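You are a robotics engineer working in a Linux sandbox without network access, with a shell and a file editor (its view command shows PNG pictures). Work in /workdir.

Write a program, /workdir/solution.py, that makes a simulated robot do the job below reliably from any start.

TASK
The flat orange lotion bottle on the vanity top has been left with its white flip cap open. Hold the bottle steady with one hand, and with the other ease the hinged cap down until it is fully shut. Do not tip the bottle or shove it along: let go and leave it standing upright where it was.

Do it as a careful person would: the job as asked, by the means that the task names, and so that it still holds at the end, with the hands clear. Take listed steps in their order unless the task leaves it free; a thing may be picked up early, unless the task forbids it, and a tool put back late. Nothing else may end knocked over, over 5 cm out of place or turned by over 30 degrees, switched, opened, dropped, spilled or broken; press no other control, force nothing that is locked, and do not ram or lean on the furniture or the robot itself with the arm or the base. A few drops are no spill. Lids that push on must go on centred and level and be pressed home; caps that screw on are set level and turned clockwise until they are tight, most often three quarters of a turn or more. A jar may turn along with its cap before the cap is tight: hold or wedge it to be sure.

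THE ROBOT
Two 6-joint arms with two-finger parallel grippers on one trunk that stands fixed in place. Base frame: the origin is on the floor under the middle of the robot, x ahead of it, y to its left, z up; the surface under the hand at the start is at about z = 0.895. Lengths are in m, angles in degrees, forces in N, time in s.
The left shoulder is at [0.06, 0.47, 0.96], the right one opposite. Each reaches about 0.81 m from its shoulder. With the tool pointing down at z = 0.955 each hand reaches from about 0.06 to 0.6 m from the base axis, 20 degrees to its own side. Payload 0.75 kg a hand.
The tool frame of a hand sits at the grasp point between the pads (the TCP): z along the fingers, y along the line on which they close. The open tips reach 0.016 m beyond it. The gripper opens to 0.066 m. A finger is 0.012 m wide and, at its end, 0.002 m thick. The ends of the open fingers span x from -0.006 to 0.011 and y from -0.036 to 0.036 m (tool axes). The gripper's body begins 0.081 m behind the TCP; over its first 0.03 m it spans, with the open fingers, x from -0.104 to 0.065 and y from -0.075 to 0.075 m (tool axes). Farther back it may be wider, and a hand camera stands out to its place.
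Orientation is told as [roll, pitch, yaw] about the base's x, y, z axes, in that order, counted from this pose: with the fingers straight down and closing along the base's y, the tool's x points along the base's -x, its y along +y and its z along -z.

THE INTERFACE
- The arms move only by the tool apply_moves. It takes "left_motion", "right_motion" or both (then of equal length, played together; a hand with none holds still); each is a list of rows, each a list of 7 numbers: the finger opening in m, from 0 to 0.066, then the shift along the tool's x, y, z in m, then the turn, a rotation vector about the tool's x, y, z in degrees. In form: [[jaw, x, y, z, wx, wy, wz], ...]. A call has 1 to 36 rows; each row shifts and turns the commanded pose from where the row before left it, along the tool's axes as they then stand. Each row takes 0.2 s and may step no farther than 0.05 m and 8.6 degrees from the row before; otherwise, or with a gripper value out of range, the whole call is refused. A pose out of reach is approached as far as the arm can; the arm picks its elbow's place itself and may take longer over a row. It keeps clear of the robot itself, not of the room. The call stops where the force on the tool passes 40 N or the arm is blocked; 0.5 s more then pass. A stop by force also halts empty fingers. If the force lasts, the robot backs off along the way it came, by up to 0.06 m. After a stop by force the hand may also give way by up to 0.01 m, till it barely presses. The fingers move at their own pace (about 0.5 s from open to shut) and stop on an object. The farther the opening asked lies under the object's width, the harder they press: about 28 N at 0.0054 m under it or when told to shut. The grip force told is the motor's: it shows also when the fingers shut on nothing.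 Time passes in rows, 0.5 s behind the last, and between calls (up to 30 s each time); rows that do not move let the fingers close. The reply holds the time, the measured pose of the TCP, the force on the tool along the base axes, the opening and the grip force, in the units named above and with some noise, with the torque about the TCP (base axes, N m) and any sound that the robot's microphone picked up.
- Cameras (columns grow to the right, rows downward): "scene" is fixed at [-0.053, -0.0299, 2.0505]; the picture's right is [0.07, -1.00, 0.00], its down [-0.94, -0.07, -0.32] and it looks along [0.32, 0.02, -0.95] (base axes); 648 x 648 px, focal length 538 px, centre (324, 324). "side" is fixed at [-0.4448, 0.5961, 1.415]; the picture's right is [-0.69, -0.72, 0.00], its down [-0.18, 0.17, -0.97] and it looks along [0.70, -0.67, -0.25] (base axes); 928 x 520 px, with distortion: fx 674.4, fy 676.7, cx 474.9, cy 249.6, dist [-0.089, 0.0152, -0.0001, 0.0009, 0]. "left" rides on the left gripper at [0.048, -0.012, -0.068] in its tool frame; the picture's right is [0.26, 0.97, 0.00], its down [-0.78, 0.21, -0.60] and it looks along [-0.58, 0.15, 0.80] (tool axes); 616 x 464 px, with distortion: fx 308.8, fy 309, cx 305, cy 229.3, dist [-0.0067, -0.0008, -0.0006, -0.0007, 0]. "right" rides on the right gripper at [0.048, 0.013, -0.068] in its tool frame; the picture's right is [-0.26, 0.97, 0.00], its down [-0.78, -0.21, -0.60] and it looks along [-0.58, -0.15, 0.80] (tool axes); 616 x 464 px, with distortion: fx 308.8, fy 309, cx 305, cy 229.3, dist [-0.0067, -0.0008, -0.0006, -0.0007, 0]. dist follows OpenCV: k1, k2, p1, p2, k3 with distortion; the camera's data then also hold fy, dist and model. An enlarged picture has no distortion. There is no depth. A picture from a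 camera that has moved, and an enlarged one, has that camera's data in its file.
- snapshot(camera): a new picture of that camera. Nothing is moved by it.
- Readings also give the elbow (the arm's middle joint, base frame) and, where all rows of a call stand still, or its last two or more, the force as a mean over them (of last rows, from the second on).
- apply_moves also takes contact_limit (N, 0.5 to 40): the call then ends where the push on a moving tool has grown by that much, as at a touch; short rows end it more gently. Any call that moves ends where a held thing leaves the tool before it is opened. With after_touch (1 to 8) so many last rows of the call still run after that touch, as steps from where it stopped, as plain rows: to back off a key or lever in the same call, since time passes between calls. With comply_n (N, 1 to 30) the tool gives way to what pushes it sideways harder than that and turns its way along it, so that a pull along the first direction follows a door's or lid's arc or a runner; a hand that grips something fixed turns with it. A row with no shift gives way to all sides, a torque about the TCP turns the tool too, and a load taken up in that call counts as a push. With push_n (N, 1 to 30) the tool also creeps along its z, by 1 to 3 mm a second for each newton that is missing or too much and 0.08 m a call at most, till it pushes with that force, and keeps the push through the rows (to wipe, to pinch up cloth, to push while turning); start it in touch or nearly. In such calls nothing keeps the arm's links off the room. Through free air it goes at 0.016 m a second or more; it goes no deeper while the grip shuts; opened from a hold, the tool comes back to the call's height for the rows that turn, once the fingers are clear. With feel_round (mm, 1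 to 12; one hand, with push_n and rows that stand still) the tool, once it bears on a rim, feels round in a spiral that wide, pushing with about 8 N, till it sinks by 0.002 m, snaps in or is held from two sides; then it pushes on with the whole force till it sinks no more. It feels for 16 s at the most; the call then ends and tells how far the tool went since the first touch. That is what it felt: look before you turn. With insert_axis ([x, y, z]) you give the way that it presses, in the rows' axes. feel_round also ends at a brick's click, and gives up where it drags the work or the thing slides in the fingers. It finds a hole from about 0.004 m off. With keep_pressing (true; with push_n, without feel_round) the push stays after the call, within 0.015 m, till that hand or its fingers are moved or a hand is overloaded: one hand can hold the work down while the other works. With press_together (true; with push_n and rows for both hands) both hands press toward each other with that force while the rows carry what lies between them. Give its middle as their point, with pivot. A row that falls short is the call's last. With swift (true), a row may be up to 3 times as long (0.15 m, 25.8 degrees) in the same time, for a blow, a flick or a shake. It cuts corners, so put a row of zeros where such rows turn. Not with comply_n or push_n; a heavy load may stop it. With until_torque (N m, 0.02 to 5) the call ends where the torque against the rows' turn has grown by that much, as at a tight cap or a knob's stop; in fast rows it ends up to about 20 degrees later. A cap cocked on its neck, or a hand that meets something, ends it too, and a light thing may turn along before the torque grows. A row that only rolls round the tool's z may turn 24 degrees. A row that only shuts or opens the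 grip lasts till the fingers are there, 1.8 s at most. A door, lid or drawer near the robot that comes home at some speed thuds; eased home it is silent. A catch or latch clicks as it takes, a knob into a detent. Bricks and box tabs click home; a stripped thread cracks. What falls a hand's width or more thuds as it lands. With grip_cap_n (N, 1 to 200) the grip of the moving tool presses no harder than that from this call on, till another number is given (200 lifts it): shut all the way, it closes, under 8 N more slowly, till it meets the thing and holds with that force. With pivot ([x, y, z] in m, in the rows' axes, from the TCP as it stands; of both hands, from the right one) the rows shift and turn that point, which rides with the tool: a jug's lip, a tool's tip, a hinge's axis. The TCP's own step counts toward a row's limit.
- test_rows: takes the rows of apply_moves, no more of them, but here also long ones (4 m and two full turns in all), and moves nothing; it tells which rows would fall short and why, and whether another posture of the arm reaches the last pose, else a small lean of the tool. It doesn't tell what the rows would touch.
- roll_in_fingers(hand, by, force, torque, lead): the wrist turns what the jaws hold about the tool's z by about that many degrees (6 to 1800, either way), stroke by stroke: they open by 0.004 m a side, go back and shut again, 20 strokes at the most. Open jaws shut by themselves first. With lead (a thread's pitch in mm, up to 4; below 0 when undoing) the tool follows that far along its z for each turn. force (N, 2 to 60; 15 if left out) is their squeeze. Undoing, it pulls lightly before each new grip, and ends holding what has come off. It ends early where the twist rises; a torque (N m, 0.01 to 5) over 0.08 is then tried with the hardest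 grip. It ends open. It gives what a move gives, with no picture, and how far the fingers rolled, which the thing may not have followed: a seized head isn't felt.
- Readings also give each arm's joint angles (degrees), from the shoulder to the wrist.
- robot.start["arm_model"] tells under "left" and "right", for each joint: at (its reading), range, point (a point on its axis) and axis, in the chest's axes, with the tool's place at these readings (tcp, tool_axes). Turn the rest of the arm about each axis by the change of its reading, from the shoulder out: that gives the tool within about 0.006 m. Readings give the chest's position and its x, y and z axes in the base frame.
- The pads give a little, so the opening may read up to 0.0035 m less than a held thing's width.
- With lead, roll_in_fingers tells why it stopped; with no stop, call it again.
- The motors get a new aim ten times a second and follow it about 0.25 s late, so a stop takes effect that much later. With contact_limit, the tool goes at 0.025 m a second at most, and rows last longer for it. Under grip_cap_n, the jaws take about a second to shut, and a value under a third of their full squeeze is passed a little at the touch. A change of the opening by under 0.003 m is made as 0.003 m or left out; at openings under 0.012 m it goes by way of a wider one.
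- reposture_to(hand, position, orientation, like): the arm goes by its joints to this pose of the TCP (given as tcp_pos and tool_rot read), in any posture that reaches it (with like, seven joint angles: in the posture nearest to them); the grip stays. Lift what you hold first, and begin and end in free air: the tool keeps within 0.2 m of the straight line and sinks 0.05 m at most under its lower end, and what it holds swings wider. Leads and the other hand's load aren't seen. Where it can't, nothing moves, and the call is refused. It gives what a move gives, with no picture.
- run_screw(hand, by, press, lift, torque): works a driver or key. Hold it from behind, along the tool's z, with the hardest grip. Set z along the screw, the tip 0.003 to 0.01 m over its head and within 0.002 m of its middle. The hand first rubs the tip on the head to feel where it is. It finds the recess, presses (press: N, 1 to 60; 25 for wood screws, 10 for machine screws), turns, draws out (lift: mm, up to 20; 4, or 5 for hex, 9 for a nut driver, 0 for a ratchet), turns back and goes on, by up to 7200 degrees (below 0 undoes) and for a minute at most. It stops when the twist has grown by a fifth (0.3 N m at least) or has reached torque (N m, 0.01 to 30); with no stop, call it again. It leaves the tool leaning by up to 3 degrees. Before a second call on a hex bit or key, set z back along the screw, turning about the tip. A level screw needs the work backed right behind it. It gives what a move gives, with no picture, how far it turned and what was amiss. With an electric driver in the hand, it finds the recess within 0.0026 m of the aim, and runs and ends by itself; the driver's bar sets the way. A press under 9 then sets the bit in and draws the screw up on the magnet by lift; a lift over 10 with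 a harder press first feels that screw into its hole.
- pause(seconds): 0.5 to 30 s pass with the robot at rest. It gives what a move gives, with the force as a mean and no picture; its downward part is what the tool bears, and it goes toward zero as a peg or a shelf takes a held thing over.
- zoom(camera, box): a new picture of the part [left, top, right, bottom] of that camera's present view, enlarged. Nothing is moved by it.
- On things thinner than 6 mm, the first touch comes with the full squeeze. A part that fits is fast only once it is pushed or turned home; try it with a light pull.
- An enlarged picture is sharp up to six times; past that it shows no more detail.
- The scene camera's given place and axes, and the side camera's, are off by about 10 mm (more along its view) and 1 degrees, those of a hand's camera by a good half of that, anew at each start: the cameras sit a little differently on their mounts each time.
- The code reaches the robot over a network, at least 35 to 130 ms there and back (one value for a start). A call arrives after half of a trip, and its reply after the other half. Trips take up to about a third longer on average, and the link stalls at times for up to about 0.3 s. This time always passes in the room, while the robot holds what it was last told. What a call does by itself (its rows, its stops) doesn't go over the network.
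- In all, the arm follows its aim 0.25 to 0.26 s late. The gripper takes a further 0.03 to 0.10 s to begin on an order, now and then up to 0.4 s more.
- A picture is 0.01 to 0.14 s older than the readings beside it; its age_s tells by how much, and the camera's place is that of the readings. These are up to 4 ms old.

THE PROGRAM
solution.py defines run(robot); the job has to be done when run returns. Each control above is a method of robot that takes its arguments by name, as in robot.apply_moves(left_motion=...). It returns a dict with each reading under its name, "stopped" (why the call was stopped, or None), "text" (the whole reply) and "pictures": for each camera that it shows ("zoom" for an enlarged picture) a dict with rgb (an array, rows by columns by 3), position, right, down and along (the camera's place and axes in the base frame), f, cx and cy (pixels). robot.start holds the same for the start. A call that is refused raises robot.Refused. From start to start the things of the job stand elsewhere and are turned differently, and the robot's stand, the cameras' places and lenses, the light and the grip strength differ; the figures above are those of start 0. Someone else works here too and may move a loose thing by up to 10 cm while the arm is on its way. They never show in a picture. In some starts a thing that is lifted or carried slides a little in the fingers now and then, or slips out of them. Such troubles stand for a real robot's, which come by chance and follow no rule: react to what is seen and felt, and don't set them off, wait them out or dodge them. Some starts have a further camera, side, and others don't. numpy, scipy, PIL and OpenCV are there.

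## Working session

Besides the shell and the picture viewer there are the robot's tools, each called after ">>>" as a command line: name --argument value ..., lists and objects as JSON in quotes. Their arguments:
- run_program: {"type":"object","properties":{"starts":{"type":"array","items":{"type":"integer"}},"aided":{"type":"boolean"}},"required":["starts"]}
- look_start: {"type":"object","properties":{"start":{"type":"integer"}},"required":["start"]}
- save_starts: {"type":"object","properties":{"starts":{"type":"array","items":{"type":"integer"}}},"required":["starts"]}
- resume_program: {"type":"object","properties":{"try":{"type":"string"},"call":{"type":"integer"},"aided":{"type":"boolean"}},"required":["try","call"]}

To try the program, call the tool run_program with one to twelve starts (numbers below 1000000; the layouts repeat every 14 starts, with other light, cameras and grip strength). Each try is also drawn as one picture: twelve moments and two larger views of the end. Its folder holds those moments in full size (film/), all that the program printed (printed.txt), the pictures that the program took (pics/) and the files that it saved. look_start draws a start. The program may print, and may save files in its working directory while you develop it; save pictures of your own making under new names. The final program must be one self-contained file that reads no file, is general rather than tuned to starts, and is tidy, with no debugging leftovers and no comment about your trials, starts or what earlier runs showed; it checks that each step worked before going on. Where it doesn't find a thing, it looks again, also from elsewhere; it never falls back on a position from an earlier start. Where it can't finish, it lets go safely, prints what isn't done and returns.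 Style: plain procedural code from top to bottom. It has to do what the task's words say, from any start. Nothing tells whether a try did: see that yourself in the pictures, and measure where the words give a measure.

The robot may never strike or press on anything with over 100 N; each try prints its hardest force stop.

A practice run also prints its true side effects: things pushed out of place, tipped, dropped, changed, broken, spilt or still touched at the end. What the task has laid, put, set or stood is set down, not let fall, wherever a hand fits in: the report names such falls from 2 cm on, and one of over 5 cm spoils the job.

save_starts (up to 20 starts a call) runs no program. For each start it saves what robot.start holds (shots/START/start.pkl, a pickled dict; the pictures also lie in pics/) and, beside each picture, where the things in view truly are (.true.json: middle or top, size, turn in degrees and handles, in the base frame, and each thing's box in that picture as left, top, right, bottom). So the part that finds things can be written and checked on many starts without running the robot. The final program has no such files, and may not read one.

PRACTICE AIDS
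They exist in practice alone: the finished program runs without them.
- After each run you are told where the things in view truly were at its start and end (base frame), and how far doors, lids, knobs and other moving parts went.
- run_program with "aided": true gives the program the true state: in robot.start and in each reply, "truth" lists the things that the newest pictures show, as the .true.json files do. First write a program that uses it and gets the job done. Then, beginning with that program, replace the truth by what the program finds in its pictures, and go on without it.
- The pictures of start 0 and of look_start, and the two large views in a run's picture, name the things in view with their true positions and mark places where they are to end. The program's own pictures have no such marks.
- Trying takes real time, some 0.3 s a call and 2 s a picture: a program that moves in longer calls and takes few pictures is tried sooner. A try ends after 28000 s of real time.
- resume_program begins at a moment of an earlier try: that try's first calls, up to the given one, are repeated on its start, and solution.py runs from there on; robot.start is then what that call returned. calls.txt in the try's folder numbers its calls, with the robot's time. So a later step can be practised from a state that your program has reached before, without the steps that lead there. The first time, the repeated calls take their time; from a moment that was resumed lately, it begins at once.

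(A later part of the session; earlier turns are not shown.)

View /workdir/dev/m.png

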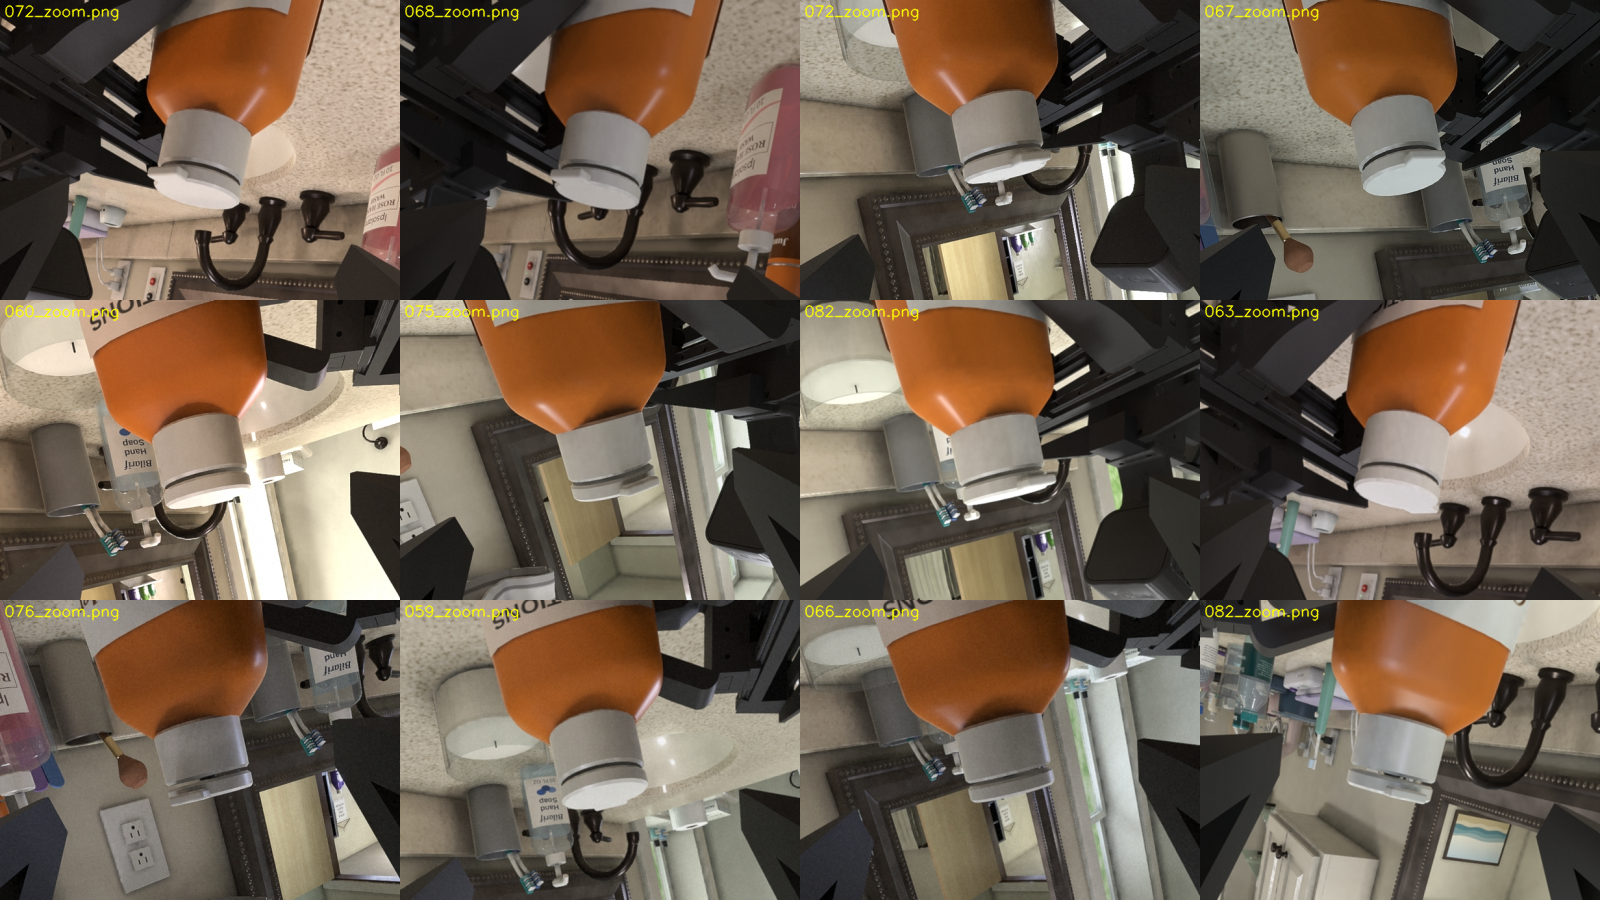

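>>> run_program --starts '[1412,1413,52721,83306,120955,244890,377777,468123,590046,654321,777012,918273]' --aided false

```text
start 1412: the program ran to its end; ended at 68 s after 65 calls; force stops 0; side effects: none; picture: runs/015_start1412/film.png
truly, at the start (base frame, m): after sun lotion middle [0.472, -0.013, 0.986], turned 10.0 degrees; after sun lotion cap middle [0.47, -0.002, 1.095], turned to 60.0 degrees (shut 0.0, open 125.0)
truly, at the end (base frame, m): after sun lotion middle [0.473, -0.012, 0.986], turned 10.0 degrees; after sun lotion cap middle [0.473, -0.013, 1.081], turned to -0.0 degrees (shut 0.0, open 125.0); jar candle middle [0.66, 0.098, 0.932], turned 0.0 degrees; top vanity drawer middle [0.593, 0.041, 0.765], slid to 0.0 (shut 0.0, open 0.39); hand soap pump middle [0.756, 0.3, 1.074], slid to -0.0 (shut 0.0, open 0.014); hand soap middle [0.762, 0.305, 0.971], turned -50.0 degrees
truly, parts that move: after sun lotion cap turns from 0 (shut) to 125 (open) degrees: 60 at the start, -0 to 60 on the way, -0 at the end; top vanity drawer slides from 0 (shut) to 390 (open) mm: 0 at the start, 0 to 0 on the way, 0 at the end; rose hand wash pump slides from 0 (shut) to 14 (open) mm: -0 at the start, -0 to -0 on the way, -0 at the end; hand soap pump slides from 0 (shut) to 14 (open) mm: -0 at the start, -0 to -0 on the way, -0 at the end
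Done: the cap is shut and the bottle stands where it was.

start 1413: the program ran to its end; ended at 76 s after 78 calls; force stops 0; side effects: none; picture: runs/015_start1413/film.png
truly, at the start (base frame, m): after sun lotion middle [0.438, -0.044, 0.986], turned -39.0 degrees; after sun lotion cap middle [0.445, -0.036, 1.095], turned to 60.0 degrees (shut 0.0, open 125.0); hand soap pump middle [0.656, 0.25, 1.074], slid to -0.0 (shut 0.0, open 0.014)
truly, at the end (base frame, m): after sun lotion middle [0.438, -0.045, 0.986], turned -39.0 degrees; after sun lotion cap middle [0.438, -0.046, 1.081], turned to -0.0 degrees (shut 0.0, open 125.0); jar candle middle [0.56, 0.048, 0.932], turned 0.0 degrees; top vanity drawer middle [0.493, -0.009, 0.765], slid to 0.0 (shut 0.0, open 0.39); rose hand wash pump middle [0.684, -0.179, 1.074], slid to -0.0 (shut 0.0, open 0.014); rose hand wash middle [0.69, -0.175, 0.971], turned -60.0 degrees; hand soap pump middle [0.656, 0.25, 1.074], slid to -0.0 (shut 0.0, open 0.014); hand soap middle [0.662, 0.255, 0.971], turned -50.0 degrees; powder brush middle [0.771, -0.051, 0.984], turned -111.0 degrees
truly, parts that move: after sun lotion cap turns from 0 (shut) to 125 (open) degrees: 60 at the start, -0 to 60 on the way, -0 at the end; hand soap pump slides from 0 (shut) to 14 (open) mm: -0 at the start, -0 to -0 on the way, -0 at the end; top vanity drawer slides from 0 (shut) to 390 (open) mm: 0 at the start, 0 to 0 on the way, 0 at the end; rose hand wash pump slides from 0 (shut) to 14 (open) mm: -0 at the start, -0 to -0 on the way, -0 at the end
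Done: the cap is shut and the bottle stands where it was.

start 52721: the program ran to its end; ended at 72 s after 71 calls; force stops 0; side effects: none; picture: runs/015_start52721/film.png
truly, at the start (base frame, m): after sun lotion middle [0.384, -0.055, 0.986], turned -172.0 degrees; after sun lotion cap middle [0.385, -0.066, 1.095], turned to 60.0 degrees (shut 0.0, open 125.0); hand soap pump middle [0.656, 0.35, 1.074], slid to -0.0 (shut 0.0, open 0.014); distilled water bottle cap middle [0.36, -0.85, 1.058], turned -90.0 degrees; mint mouthwash bottle cap middle [0.46, -0.835, 1.048], turned -80.0 degrees; hand soap middle [0.662, 0.355, 0.971], turned -50.0 degrees; distilled water bottle middle [0.36, -0.85, 0.979], turned -90.0 degrees; mint mouthwash bottle middle [0.46, -0.835, 0.974], turned -80.0 degrees
truly, at the end (base frame, m): after sun lotion middle [0.385, -0.054, 0.986], turned -172.0 degrees; after sun lotion cap middle [0.385, -0.053, 1.081], turned to -0.0 degrees (shut 0.0, open 125.0); jar candle middle [0.56, 0.148, 0.932], turned 0.0 degrees; top vanity drawer middle [0.493, 0.091, 0.765], slid to 0.0 (shut 0.0, open 0.39); rose hand wash pump middle [0.684, -0.079, 1.074], slid to -0.0 (shut 0.0, open 0.014); rose hand wash middle [0.69, -0.075, 0.971], turned -60.0 degrees; hand soap pump middle [0.656, 0.35, 1.074], slid to -0.0 (shut 0.0, open 0.014); powder brush middle [0.771, 0.049, 0.984], turned -111.0 degrees; hand soap middle [0.662, 0.355, 0.971], turned -50.0 degrees
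truly, parts that move: after sun lotion cap turns from 0 (shut) to 125 (open) degrees: 60 at the start, -0 to 60 on the way, -0 at the end; hand soap pump slides from 0 (shut) to 14 (open) mm: -0 at the start, -0 to -0 on the way, -0 at the end; top vanity drawer slides from 0 (shut) to 390 (open) mm: 0 at the start, 0 to 0 on the way, 0 at the end; rose hand wash pump slides from 0 (shut) to 14 (open) mm: -0 at the start, -0 to -0 on the way, -0 at the end
Done: the cap is shut and the bottle stands where it was.

start 83306: the program ran to its end; ended at 73 s after 71 calls; force stops 0; side effects: none; picture: runs/015_start83306/film.png
truly, at the start (base frame, m): after sun lotion middle [0.388, 0.011, 0.986], turned -81.0 degrees; after sun lotion cap middle [0.399, 0.013, 1.095], turned to 60.0 degrees (shut 0.0, open 125.0); hand soap pump middle [0.706, 0.3, 1.074], slid to -0.0 (shut 0.0, open 0.014)
truly, at the end (base frame, m): after sun lotion middle [0.389, 0.009, 0.986], turned -81.0 degrees; after sun lotion cap middle [0.388, 0.009, 1.082], turned to -0.0 degrees (shut 0.0, open 125.0); jar candle middle [0.61, 0.098, 0.932], turned 0.0 degrees; top vanity drawer middle [0.543, 0.041, 0.765], slid to 0.0 (shut 0.0, open 0.39); dental tape lid middle [0.514, 0.042, 0.748], turned to -0.0 degrees (shut 0.0, open 120.0); hand soap pump middle [0.706, 0.3, 1.074], slid to -0.0 (shut 0.0, open 0.014); hand soap middle [0.712, 0.305, 0.971], turned -50.0 degrees; rose hand wash pump middle [0.734, -0.129, 1.074], slid to -0.0 (shut 0.0, open 0.014)
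truly, parts that move: after sun lotion cap turns from 0 (shut) to 125 (open) degrees: 60 at the start, -0 to 60 on the way, -0 at the end; hand soap pump slides from 0 (shut) to 14 (open) mm: -0 at the start, -0 to -0 on the way, -0 at the end; top vanity drawer slides from 0 (shut) to 390 (open) mm: 0 at the start, 0 to 0 on the way, 0 at the end; dental tape lid turns from 0 (shut) to 120 (open) degrees: -0 at the start, -0 to -0 on the way, -0 at the end; rose hand wash pump slides from 0 (shut) to 14 (open) mm: -0 at the start, -0 to -0 on the way, -0 at the end
Done: the cap is shut and the bottle stands where it was.

start 120955: the program ran to its end; ended at 67 s after 65 calls; force stops 0; side effects: none; picture: runs/015_start120955/film.png
truly, at the start (base frame, m): after sun lotion middle [0.416, -0.023, 0.986], turned 158.0 degrees; after sun lotion cap middle [0.412, -0.033, 1.095], turned to 60.0 degrees (shut 0.0, open 125.0); distilled water bottle cap middle [0.41, -0.85, 1.058], turned -90.0 degrees; hand soap pump middle [0.706, 0.35, 1.074], slid to -0.0 (shut 0.0, open 0.014); mint mouthwash bottle cap middle [0.51, -0.835, 1.048], turned -80.0 degrees; distilled water bottle middle [0.41, -0.85, 0.979], turned -90.0 degrees
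truly, at the end (base frame, m): after sun lotion middle [0.417, -0.024, 0.986], turned 158.0 degrees; after sun lotion cap middle [0.417, -0.023, 1.081], turned to -0.0 degrees (shut 0.0, open 125.0); jar candle middle [0.61, 0.148, 0.932], turned 0.0 degrees; rose hand wash pump middle [0.734, -0.079, 1.074], slid to -0.0 (shut 0.0, open 0.014); rose hand wash middle [0.74, -0.075, 0.971], turned -60.0 degrees
truly, parts that move: after sun lotion cap turns from 0 (shut) to 125 (open) degrees: 60 at the start, -0 to 60 on the way, -0 at the end; hand soap pump slides from 0 (shut) to 14 (open) mm: -0 at the start, -0 to -0 on the way, -0 at the end; top vanity drawer slides from 0 (shut) to 390 (open) mm: 0 at the start, 0 to 0 on the way, 0 at the end; rose hand wash pump slides from 0 (shut) to 14 (open) mm: -0 at the start, -0 to -0 on the way, -0 at the end
Done: the cap is shut and the bottle stands where it was.

start 244890: the program ran to its end; ended at 70 s after 68 calls; force stops 0; side effects: none; picture: runs/015_start244890/film.png
truly, at the start (base frame, m): after sun lotion middle [0.452, 0.028, 0.986], turned -70.0 degrees; after sun lotion cap middle [0.462, 0.032, 1.095], turned to 60.0 degrees (shut 0.0, open 125.0); hand soap pump middle [0.656, 0.3, 1.074], slid to -0.0 (shut 0.0, open 0.014); hand soap middle [0.662, 0.305, 0.971], turned -50.0 degrees
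truly, at the end (base frame, m): after sun lotion middle [0.453, 0.027, 0.986], turned -70.0 degrees; after sun lotion cap middle [0.452, 0.027, 1.081], turned to -0.0 degrees (shut 0.0, open 125.0); jar candle middle [0.56, 0.098, 0.932], turned 0.0 degrees; hand soap pump middle [0.656, 0.3, 1.074], slid to -0.0 (shut 0.0, open 0.014); hand soap middle [0.662, 0.305, 0.971], turned -50.0 degrees; rose hand wash pump middle [0.684, -0.129, 1.074], slid to -0.0 (shut 0.0, open 0.014); top vanity drawer middle [0.493, 0.041, 0.765], slid to 0.0 (shut 0.0, open 0.39); rose hand wash middle [0.69, -0.125, 0.971], turned -60.0 degrees; teal toothbrush middle [0.751, 0.302, 0.992], turned -79.0 degrees; powder brush middle [0.771, -0.001, 0.984], turned -111.0 degrees; blue toothbrush middle [0.754, 0.317, 0.989], turned -100.0 degrees; toothbrush cup middle [0.775, 0.31, 0.95], turned 0.0 degrees; deodorant cap middle [0.79, -0.145, 1.065], turned -55.0 degrees; purple emery board middle [0.779, -0.089, 0.975], turned -79.0 degrees; blue emery board middle [0.778, -0.071, 0.975], turned -101.0 degrees; brush cup middle [0.786, -0.008, 0.945], turned 0.0 degrees
truly, parts that move: after sun lotion cap turns from 0 (shut) to 125 (open) degrees: 60 at the start, -0 to 60 on the way, -0 at the end; hand soap pump slides from 0 (shut) to 14 (open) mm: -0 at the start, -0 to -0 on the way, -0 at the end; top vanity drawer slides from 0 (shut) to 390 (open) mm: 0 at the start, 0 to 0 on the way, 0 at the end; rose hand wash pump slides from 0 (shut) to 14 (open) mm: -0 at the start, -0 to -0 on the way, -0 at the end
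Done: the cap is shut and the bottle stands where it was.

start 377777: the program ran to its end; ended at 72 s after 70 calls; force stops 0; side effects: none; picture: runs/015_start377777/film.png
truly, at the start (base frame, m): after sun lotion middle [0.401, -0.03, 0.986], turned -110.0 degrees; after sun lotion cap middle [0.411, -0.034, 1.095], turned to 60.0 degrees (shut 0.0, open 125.0); hand soap pump middle [0.606, 0.3, 1.074], slid to -0.0 (shut 0.0, open 0.014); hand soap middle [0.612, 0.305, 0.971], turned -50.0 degrees; distilled water bottle cap middle [0.31, -0.9, 1.058], turned -90.0 degrees; mint mouthwash bottle cap middle [0.41, -0.885, 1.048], turned -80.0 degrees
truly, at the end (base frame, m): after sun lotion middle [0.402, -0.029, 0.986], turned -111.0 degrees; after sun lotion cap middle [0.401, -0.028, 1.081], turned to -0.0 degrees (shut 0.0, open 125.0); jar candle middle [0.51, 0.098, 0.932], turned 0.0 degrees; rose hand wash pump middle [0.634, -0.129, 1.074], slid to -0.0 (shut 0.0, open 0.014); rose hand wash middle [0.64, -0.125, 0.971], turned -60.0 degrees; hand soap pump middle [0.606, 0.3, 1.074], slid to -0.0 (shut 0.0, open 0.014); top vanity drawer middle [0.443, 0.041, 0.765], slid to 0.0 (shut 0.0, open 0.39); hand soap middle [0.612, 0.305, 0.971], turned -50.0 degrees; deodorant cap middle [0.74, -0.145, 1.065], turned -55.0 degrees; purple emery board middle [0.729, -0.089, 0.975], turned -79.0 degrees; powder brush middle [0.721, -0.001, 0.984], turned -111.0 degrees; deodorant spray middle [0.74, -0.145, 0.986], turned -55.0 degrees; blue emery board middle [0.728, -0.071, 0.975], turned -101.0 degrees; glass tumbler middle [0.738, -0.08, 0.95], turned 0.0 degrees; right sink hot tap middle [0.728, -0.317,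 0.926], turned to 0.0 degrees (shut 0.0, open 80.0); brush cup middle [0.736, -0.008, 0.945], turned 0.0 degrees
truly, parts that move: after sun lotion cap turns from 0 (shut) to 125 (open) degrees: 60 at the start, -0 to 60 on the way, -0 at the end; hand soap pump slides from 0 (shut) to 14 (open) mm: -0 at the start, -0 to -0 on the way, -0 at the end; rose hand wash pump slides from 0 (shut) to 14 (open) mm: -0 at the start, -0 to -0 on the way, -0 at the end; top vanity drawer slides from 0 (shut) to 390 (open) mm: 0 at the start, 0 to 0 on the way, 0 at the end; right sink hot tap turns from 0 (shut) to 80 (open) degrees: 0 at the start, 0 to 0 on the way, 0 at the end
Done: the cap is shut and the bottle stands where it was.

start 468123: the program ran to its end; ended at 79 s after 74 calls; force stops 0; side effects: none; picture: runs/015_start468123/film.png
truly, at the start (base frame, m): after sun lotion middle [0.56, 0.01, 0.986], turned -68.0 degrees; after sun lotion cap middle [0.57, 0.014, 1.095], turned to 60.0 degrees (shut 0.0, open 125.0); distilled water bottle cap middle [0.56, -0.8, 1.058], turned -90.0 degrees
truly, at the end (base frame, m): after sun lotion middle [0.561, 0.009, 0.986], turned -68.0 degrees; after sun lotion cap middle [0.56, 0.009, 1.081], turned to -0.0 degrees (shut 0.0, open 125.0); jar candle middle [0.76, 0.198, 0.932], turned 0.0 degrees; rose hand wash pump middle [0.884, -0.029, 1.074], slid to -0.0 (shut 0.0, open 0.014); hand soap pump middle [0.856, 0.4, 1.074], slid to -0.0 (shut 0.0, open 0.014); rose hand wash middle [0.89, -0.025, 0.971], turned -60.0 degrees; hand soap middle [0.862, 0.405, 0.971], turned -50.0 degrees
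truly, parts that move: after sun lotion cap turns from 0 (shut) to 125 (open) degrees: 60 at the start, -0 to 60 on the way, -0 at the end; top vanity drawer slides from 0 (shut) to 390 (open) mm: 0 at the start, 0 to 0 on the way, 0 at the end; rose hand wash pump slides from 0 (shut) to 14 (open) mm: -0 at the start, -0 to -0 on the way, -0 at the end; hand soap pump slides from 0 (shut) to 14 (open) mm: -0 at the start, -0 to -0 on the way, -0 at the end
Done: the cap is shut and the bottle stands where it was.

start 590046: the program ran to its end; ended at 82 s after 81 calls; force stops 0; side effects: none; picture: runs/015_start590046/film.png
truly, at the start (base frame, m): after sun lotion middle [0.452, 0.028, 0.986], turned -70.0 degrees; after sun lotion cap middle [0.462, 0.032, 1.095], turned to 60.0 degrees (shut 0.0, open 125.0); hand soap middle [0.662, 0.305, 0.971], turned -50.0 degrees
truly, at the end (base frame, m): after sun lotion middle [0.453, 0.027, 0.986], turned -71.0 degrees; after sun lotion cap middle [0.452, 0.027, 1.081], turned to -0.0 degrees (shut 0.0, open 125.0); jar candle middle [0.56, 0.098, 0.932], turned 0.0 degrees; hand soap pump middle [0.656, 0.3, 1.074], slid to -0.0 (shut 0.0, open 0.014); hand soap middle [0.662, 0.305, 0.971], turned -50.0 degrees; rose hand wash pump middle [0.684, -0.129, 1.074], slid to -0.0 (shut 0.0, open 0.014); top vanity drawer middle [0.493, 0.041, 0.765], slid to 0.0 (shut 0.0, open 0.39); rose hand wash middle [0.69, -0.125, 0.971], turned -60.0 degrees; teal toothbrush middle [0.751, 0.302, 0.992], turned -79.0 degrees; powder brush middle [0.771, -0.001, 0.984], turned -111.0 degrees; blue toothbrush middle [0.754, 0.317, 0.989], turned -100.0 degrees; toothbrush cup middle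 [0.775, 0.31, 0.95], turned 0.0 degrees; deodorant cap middle [0.79, -0.145, 1.065], turned -55.0 degrees; purple emery board middle [0.779, -0.089, 0.975], turned -79.0 degrees; blue emery board middle [0.778, -0.071, 0.975], turned -101.0 degrees; brush cup middle [0.786, -0.008, 0.945], turned 0.0 degrees
truly, parts that move: after sun lotion cap turns from 0 (shut) to 125 (open) degrees: 60 at the start, -0 to 60 on the way, -0 at the end; top vanity drawer slides from 0 (shut) to 390 (open) mm: 0 at the start, 0 to 0 on the way, 0 at the end; rose hand wash pump slides from 0 (shut) to 14 (open) mm: -0 at the start, -0 to -0 on the way, -0 at the end; hand soap pump slides from 0 (shut) to 14 (open) mm: -0 at the start, -0 to -0 on the way, -0 at the end
Done: the cap is shut and the bottle stands where it was.

start 654321: the program ran to its end; ended at 70 s after 68 calls; force stops 0; side effects: none; picture: runs/015_start654321/film.png
truly, at the start (base frame, m): after sun lotion middle [0.45, -0.082, 0.986], turned -76.0 degrees; after sun lotion cap middle [0.46, -0.079, 1.095], turned to 60.0 degrees (shut 0.0, open 125.0); hand soap pump middle [0.656, 0.3, 1.074], slid to -0.0 (shut 0.0, open 0.014); rose hand wash pump middle [0.684, -0.129, 1.074], slid to -0.0 (shut 0.0, open 0.014); hand soap middle [0.662, 0.305, 0.971], turned -50.0 degrees
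truly, at the end (base frame, m): after sun lotion middle [0.45, -0.083, 0.986], turned -76.0 degrees; after sun lotion cap middle [0.449, -0.083, 1.082], turned to -0.0 degrees (shut 0.0, open 125.0); jar candle middle [0.56, 0.098, 0.932], turned 0.0 degrees; top vanity drawer middle [0.493, 0.041, 0.765], slid to 0.0 (shut 0.0, open 0.39); hand soap pump middle [0.656, 0.3, 1.074], slid to -0.0 (shut 0.0, open 0.014); rose hand wash pump middle [0.684, -0.129, 1.074], slid to -0.0 (shut 0.0, open 0.014); powder brush middle [0.771, -0.001, 0.984], turned -111.0 degrees; rose hand wash middle [0.69, -0.125, 0.971], turned -60.0 degrees; hand soap middle [0.662, 0.305, 0.971], turned -50.0 degrees; brush cup middle [0.786, -0.008, 0.945], turned 0.0 degrees; blue emery board middle [0.778, -0.071, 0.975], turned -101.0 degrees; purple emery board middle [0.779, -0.089, 0.975], turned -79.0 degrees; teal toothbrush middle [0.751, 0.302, 0.992], turned -79.0 degrees; glass tumbler middle [0.788, -0.08, 0.95], turned 0.0 degrees; blue toothbrush middle [0.754, 0.317, 0.989], turned -100.0 degrees; deodorant cap middle [0.79, -0.145, 1.065], turned -55.0 degrees
truly, parts that move: after sun lotion cap turns from 0 (shut) to 125 (open) degrees: 60 at the start, -0 to 60 on the way, -0 at the end; hand soap pump slides from 0 (shut) to 14 (open) mm: -0 at the start, -0 to -0 on the way, -0 at the end; rose hand wash pump slides from 0 (shut) to 14 (open) mm: -0 at the start, -0 to -0 on the way, -0 at the end; top vanity drawer slides from 0 (shut) to 390 (open) mm: 0 at the start, 0 to 0 on the way, 0 at the end; right sink hot tap turns from 0 (shut) to 80 (open) degrees: 0 at the start, 0 to 0 on the way, 0 at the end
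Done: the cap is shut and the bottle stands where it was.

start 777012: the program ran to its end; ended at 65 s after 67 calls; force stops 0; side effects: none; picture: runs/015_start777012/film.png
truly, at the start (base frame, m): after sun lotion middle [0.472, -0.013, 0.986], turned 10.0 degrees; after sun lotion cap middle [0.47, -0.002, 1.095], turned to 60.0 degrees (shut 0.0, open 125.0)
truly, at the end (base frame, m): after sun lotion middle [0.472, -0.013, 0.986], turned 10.0 degrees; after sun lotion cap middle [0.473, -0.014, 1.081], turned to -0.0 degrees (shut 0.0, open 125.0); jar candle middle [0.66, 0.098, 0.932], turned 0.0 degrees; top vanity drawer middle [0.593, 0.041, 0.765], slid to 0.0 (shut 0.0, open 0.39); hand soap pump middle [0.756, 0.3, 1.074], slid to -0.0 (shut 0.0, open 0.014); hand soap middle [0.762, 0.305, 0.971], turned -50.0 degrees
truly, parts that move: after sun lotion cap turns from 0 (shut) to 125 (open) degrees: 60 at the start, -0 to 60 on the way, -0 at the end; top vanity drawer slides from 0 (shut) to 390 (open) mm: 0 at the start, 0 to 0 on the way, 0 at the end; rose hand wash pump slides from 0 (shut) to 14 (open) mm: -0 at the start, -0 to -0 on the way, -0 at the end; hand soap pump slides from 0 (shut) to 14 (open) mm: -0 at the start, -0 to -0 on the way, -0 at the end
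Done: the cap is shut and the bottle stands where it was.

start 918273: the program ran to its end; ended at 74 s after 73 calls; force stops 0; side effects: none; picture: runs/015_start918273/film.png
truly, at the start (base frame, m): after sun lotion middle [0.438, -0.044, 0.986], turned -39.0 degrees; after sun lotion cap middle [0.445, -0.036, 1.095], turned to 60.0 degrees (shut 0.0, open 125.0); hand soap pump middle [0.656, 0.25, 1.074], slid to -0.0 (shut 0.0, open 0.014)
truly, at the end (base frame, m): after sun lotion middle [0.438, -0.044, 0.986], turned -39.0 degrees; after sun lotion cap middle [0.438, -0.045, 1.081], turned to -0.0 degrees (shut 0.0, open 125.0); jar candle middle [0.56, 0.048, 0.932], turned 0.0 degrees; top vanity drawer middle [0.493, -0.009, 0.765], slid to 0.0 (shut 0.0, open 0.39); rose hand wash pump middle [0.684, -0.179, 1.074], slid to -0.0 (shut 0.0, open 0.014); rose hand wash middle [0.69, -0.175, 0.971], turned -60.0 degrees; hand soap pump middle [0.656, 0.25, 1.074], slid to -0.0 (shut 0.0, open 0.014); hand soap middle [0.662, 0.255, 0.971], turned -50.0 degrees; powder brush middle [0.771, -0.051, 0.984], turned -111.0 degrees; deodorant cap middle [0.79, -0.195, 1.065], turned -55.0 degrees
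truly, parts that move: after sun lotion cap turns from 0 (shut) to 125 (open) degrees: 60 at the start, -0 to 60 on the way, -0 at the end; hand soap pump slides from 0 (shut) to 14 (open) mm: -0 at the start, -0 to -0 on the way, -0 at the end; top vanity drawer slides from 0 (shut) to 390 (open) mm: 0 at the start, 0 to 0 on the way, 0 at the end; rose hand wash pump slides from 0 (shut) to 14 (open) mm: -0 at the start, -0 to -0 on the way, -0 at the end
Done: the cap is shut and the bottle stands where it was.
```

>>> save_starts --starts '[2000,2001,2002,2003,2004,2005,2006,2007,2008,2009,2010,2011,2012,2013,2014,2015,2016,2017,2018,2019]'

```text
shots/2000: start.pkl, pics/000_scene.true.json, pics/000_right.true.json, pics/000_left.true.json, pics/000_side.true.json
shots/2001: start.pkl, pics/000_scene.true.json, pics/000_right.true.json, pics/000_left.true.json, pics/000_side.true.json
shots/2002: start.pkl, pics/000_scene.true.json, pics/000_right.true.json, pics/000_left.true.json, pics/000_side.true.json
shots/2003: start.pkl, pics/000_scene.true.json, pics/000_right.true.json, pics/000_left.true.json, pics/000_side.true.json
shots/2004: start.pkl, pics/000_scene.true.json, pics/000_right.true.json, pics/000_left.true.json, pics/000_side.true.json
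shots/2005: start.pkl, pics/000_scene.true.json, pics/000_right.true.json, pics/000_left.true.json, pics/000_side.true.json
shots/2006: start.pkl, pics/000_scene.true.json, pics/000_right.true.json, pics/000_left.true.json, pics/000_side.true.json
shots/2007: start.pkl, pics/000_scene.true.json, pics/000_right.true.json, pics/000_left.true.json, pics/000_side.true.json
shots/2008: start.pkl, pics/000_scene.true.json, pics/000_right.true.json, pics/000_left.true.json, pics/000_side.true.json
shots/2009: start.pkl, pics/000_scene.true.json, pics/000_right.true.json, pics/000_left.true.json, pics/000_side.true.json
shots/2010: start.pkl, pics/000_scene.true.json, pics/000_right.true.json, pics/000_left.true.json, pics/000_side.true.json
shots/2011: start.pkl, pics/000_scene.true.json, pics/000_right.true.json, pics/000_left.true.json, pics/000_side.true.json
shots/2012: start.pkl, pics/000_scene.true.json, pics/000_right.true.json, pics/000_left.true.json, pics/000_side.true.json
shots/2013: start.pkl, pics/000_scene.true.json, pics/000_right.true.json, pics/000_left.true.json, pics/000_side.true.json
shots/2014: start.pkl, pics/000_scene.true.json, pics/000_right.true.json, pics/000_left.true.json, pics/000_side.true.json
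shots/2015: start.pkl, pics/000_scene.true.json, pics/000_right.true.json, pics/000_left.true.json, pics/000_side.true.json
shots/2016: start.pkl, pics/000_scene.true.json, pics/000_right.true.json, pics/000_left.true.json, pics/000_side.true.json
shots/2017: start.pkl, pics/000_scene.true.json, pics/000_right.true.json, pics/000_left.true.json, pics/000_side.true.json
shots/2018: start.pkl, pics/000_scene.true.json, pics/000_right.true.json, pics/000_left.true.json, pics/000_side.true.json
shots/2019: start.pkl, pics/000_scene.true.json, pics/000_right.true.json, pics/000_left.true.json, pics/000_side.true.json
```

>>> save_starts --starts '[30020,30021,30022,30023,30024,30025,30026,30027,30028,30029,30030,30031,30032,30033,30034,30035,30036,30037,30038,30039]'

```text
shots/30020: start.pkl, pics/000_scene.true.json, pics/000_right.true.json, pics/000_left.true.json, pics/000_side.true.json
shots/30021: start.pkl, pics/000_scene.true.json, pics/000_right.true.json, pics/000_left.true.json, pics/000_side.true.json
shots/30022: start.pkl, pics/000_scene.true.json, pics/000_right.true.json, pics/000_left.true.json, pics/000_side.true.json
shots/30023: start.pkl, pics/000_scene.true.json, pics/000_right.true.json, pics/000_left.true.json, pics/000_side.true.json
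shots/30024: start.pkl, pics/000_scene.true.json, pics/000_right.true.json, pics/000_left.true.json, pics/000_side.true.json
shots/30025: start.pkl, pics/000_scene.true.json, pics/000_right.true.json, pics/000_left.true.json, pics/000_side.true.json
shots/30026: start.pkl, pics/000_scene.true.json, pics/000_right.true.json, pics/000_left.true.json, pics/000_side.true.json
shots/30027: start.pkl, pics/000_scene.true.json, pics/000_right.true.json, pics/000_left.true.json, pics/000_side.true.json
shots/30028: start.pkl, pics/000_scene.true.json, pics/000_right.true.json, pics/000_left.true.json, pics/000_side.true.json
shots/30029: start.pkl, pics/000_scene.true.json, pics/000_right.true.json, pics/000_left.true.json, pics/000_side.true.json
shots/30030: start.pkl, pics/000_scene.true.json, pics/000_right.true.json, pics/000_left.true.json, pics/000_side.true.json
shots/30031: start.pkl, pics/000_scene.true.json, pics/000_right.true.json, pics/000_left.true.json, pics/000_side.true.json
shots/30032: start.pkl, pics/000_scene.true.json, pics/000_right.true.json, pics/000_left.true.json, pics/000_side.true.json
shots/30033: start.pkl, pics/000_scene.true.json, pics/000_right.true.json, pics/000_left.true.json, pics/000_side.true.json
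shots/30034: start.pkl, pics/000_scene.true.json, pics/000_right.true.json, pics/000_left.true.json, pics/000_side.true.json
shots/30035: start.pkl, pics/000_scene.true.json, pics/000_right.true.json, pics/000_left.true.json, pics/000_side.true.json
shots/30036: start.pkl, pics/000_scene.true.json, pics/000_right.true.json, pics/000_left.true.json, pics/000_side.true.json
shots/30037: start.pkl, pics/000_scene.true.json, pics/000_right.true.json, pics/000_left.true.json, pics/000_side.true.json
shots/30038: start.pkl, pics/000_scene.true.json, pics/000_right.true.json, pics/000_left.true.json, pics/000_side.true.json
shots/30039: start.pkl, pics/000_scene.true.json, pics/000_right.true.json, pics/000_left.true.json, pics/000_side.true.json
```

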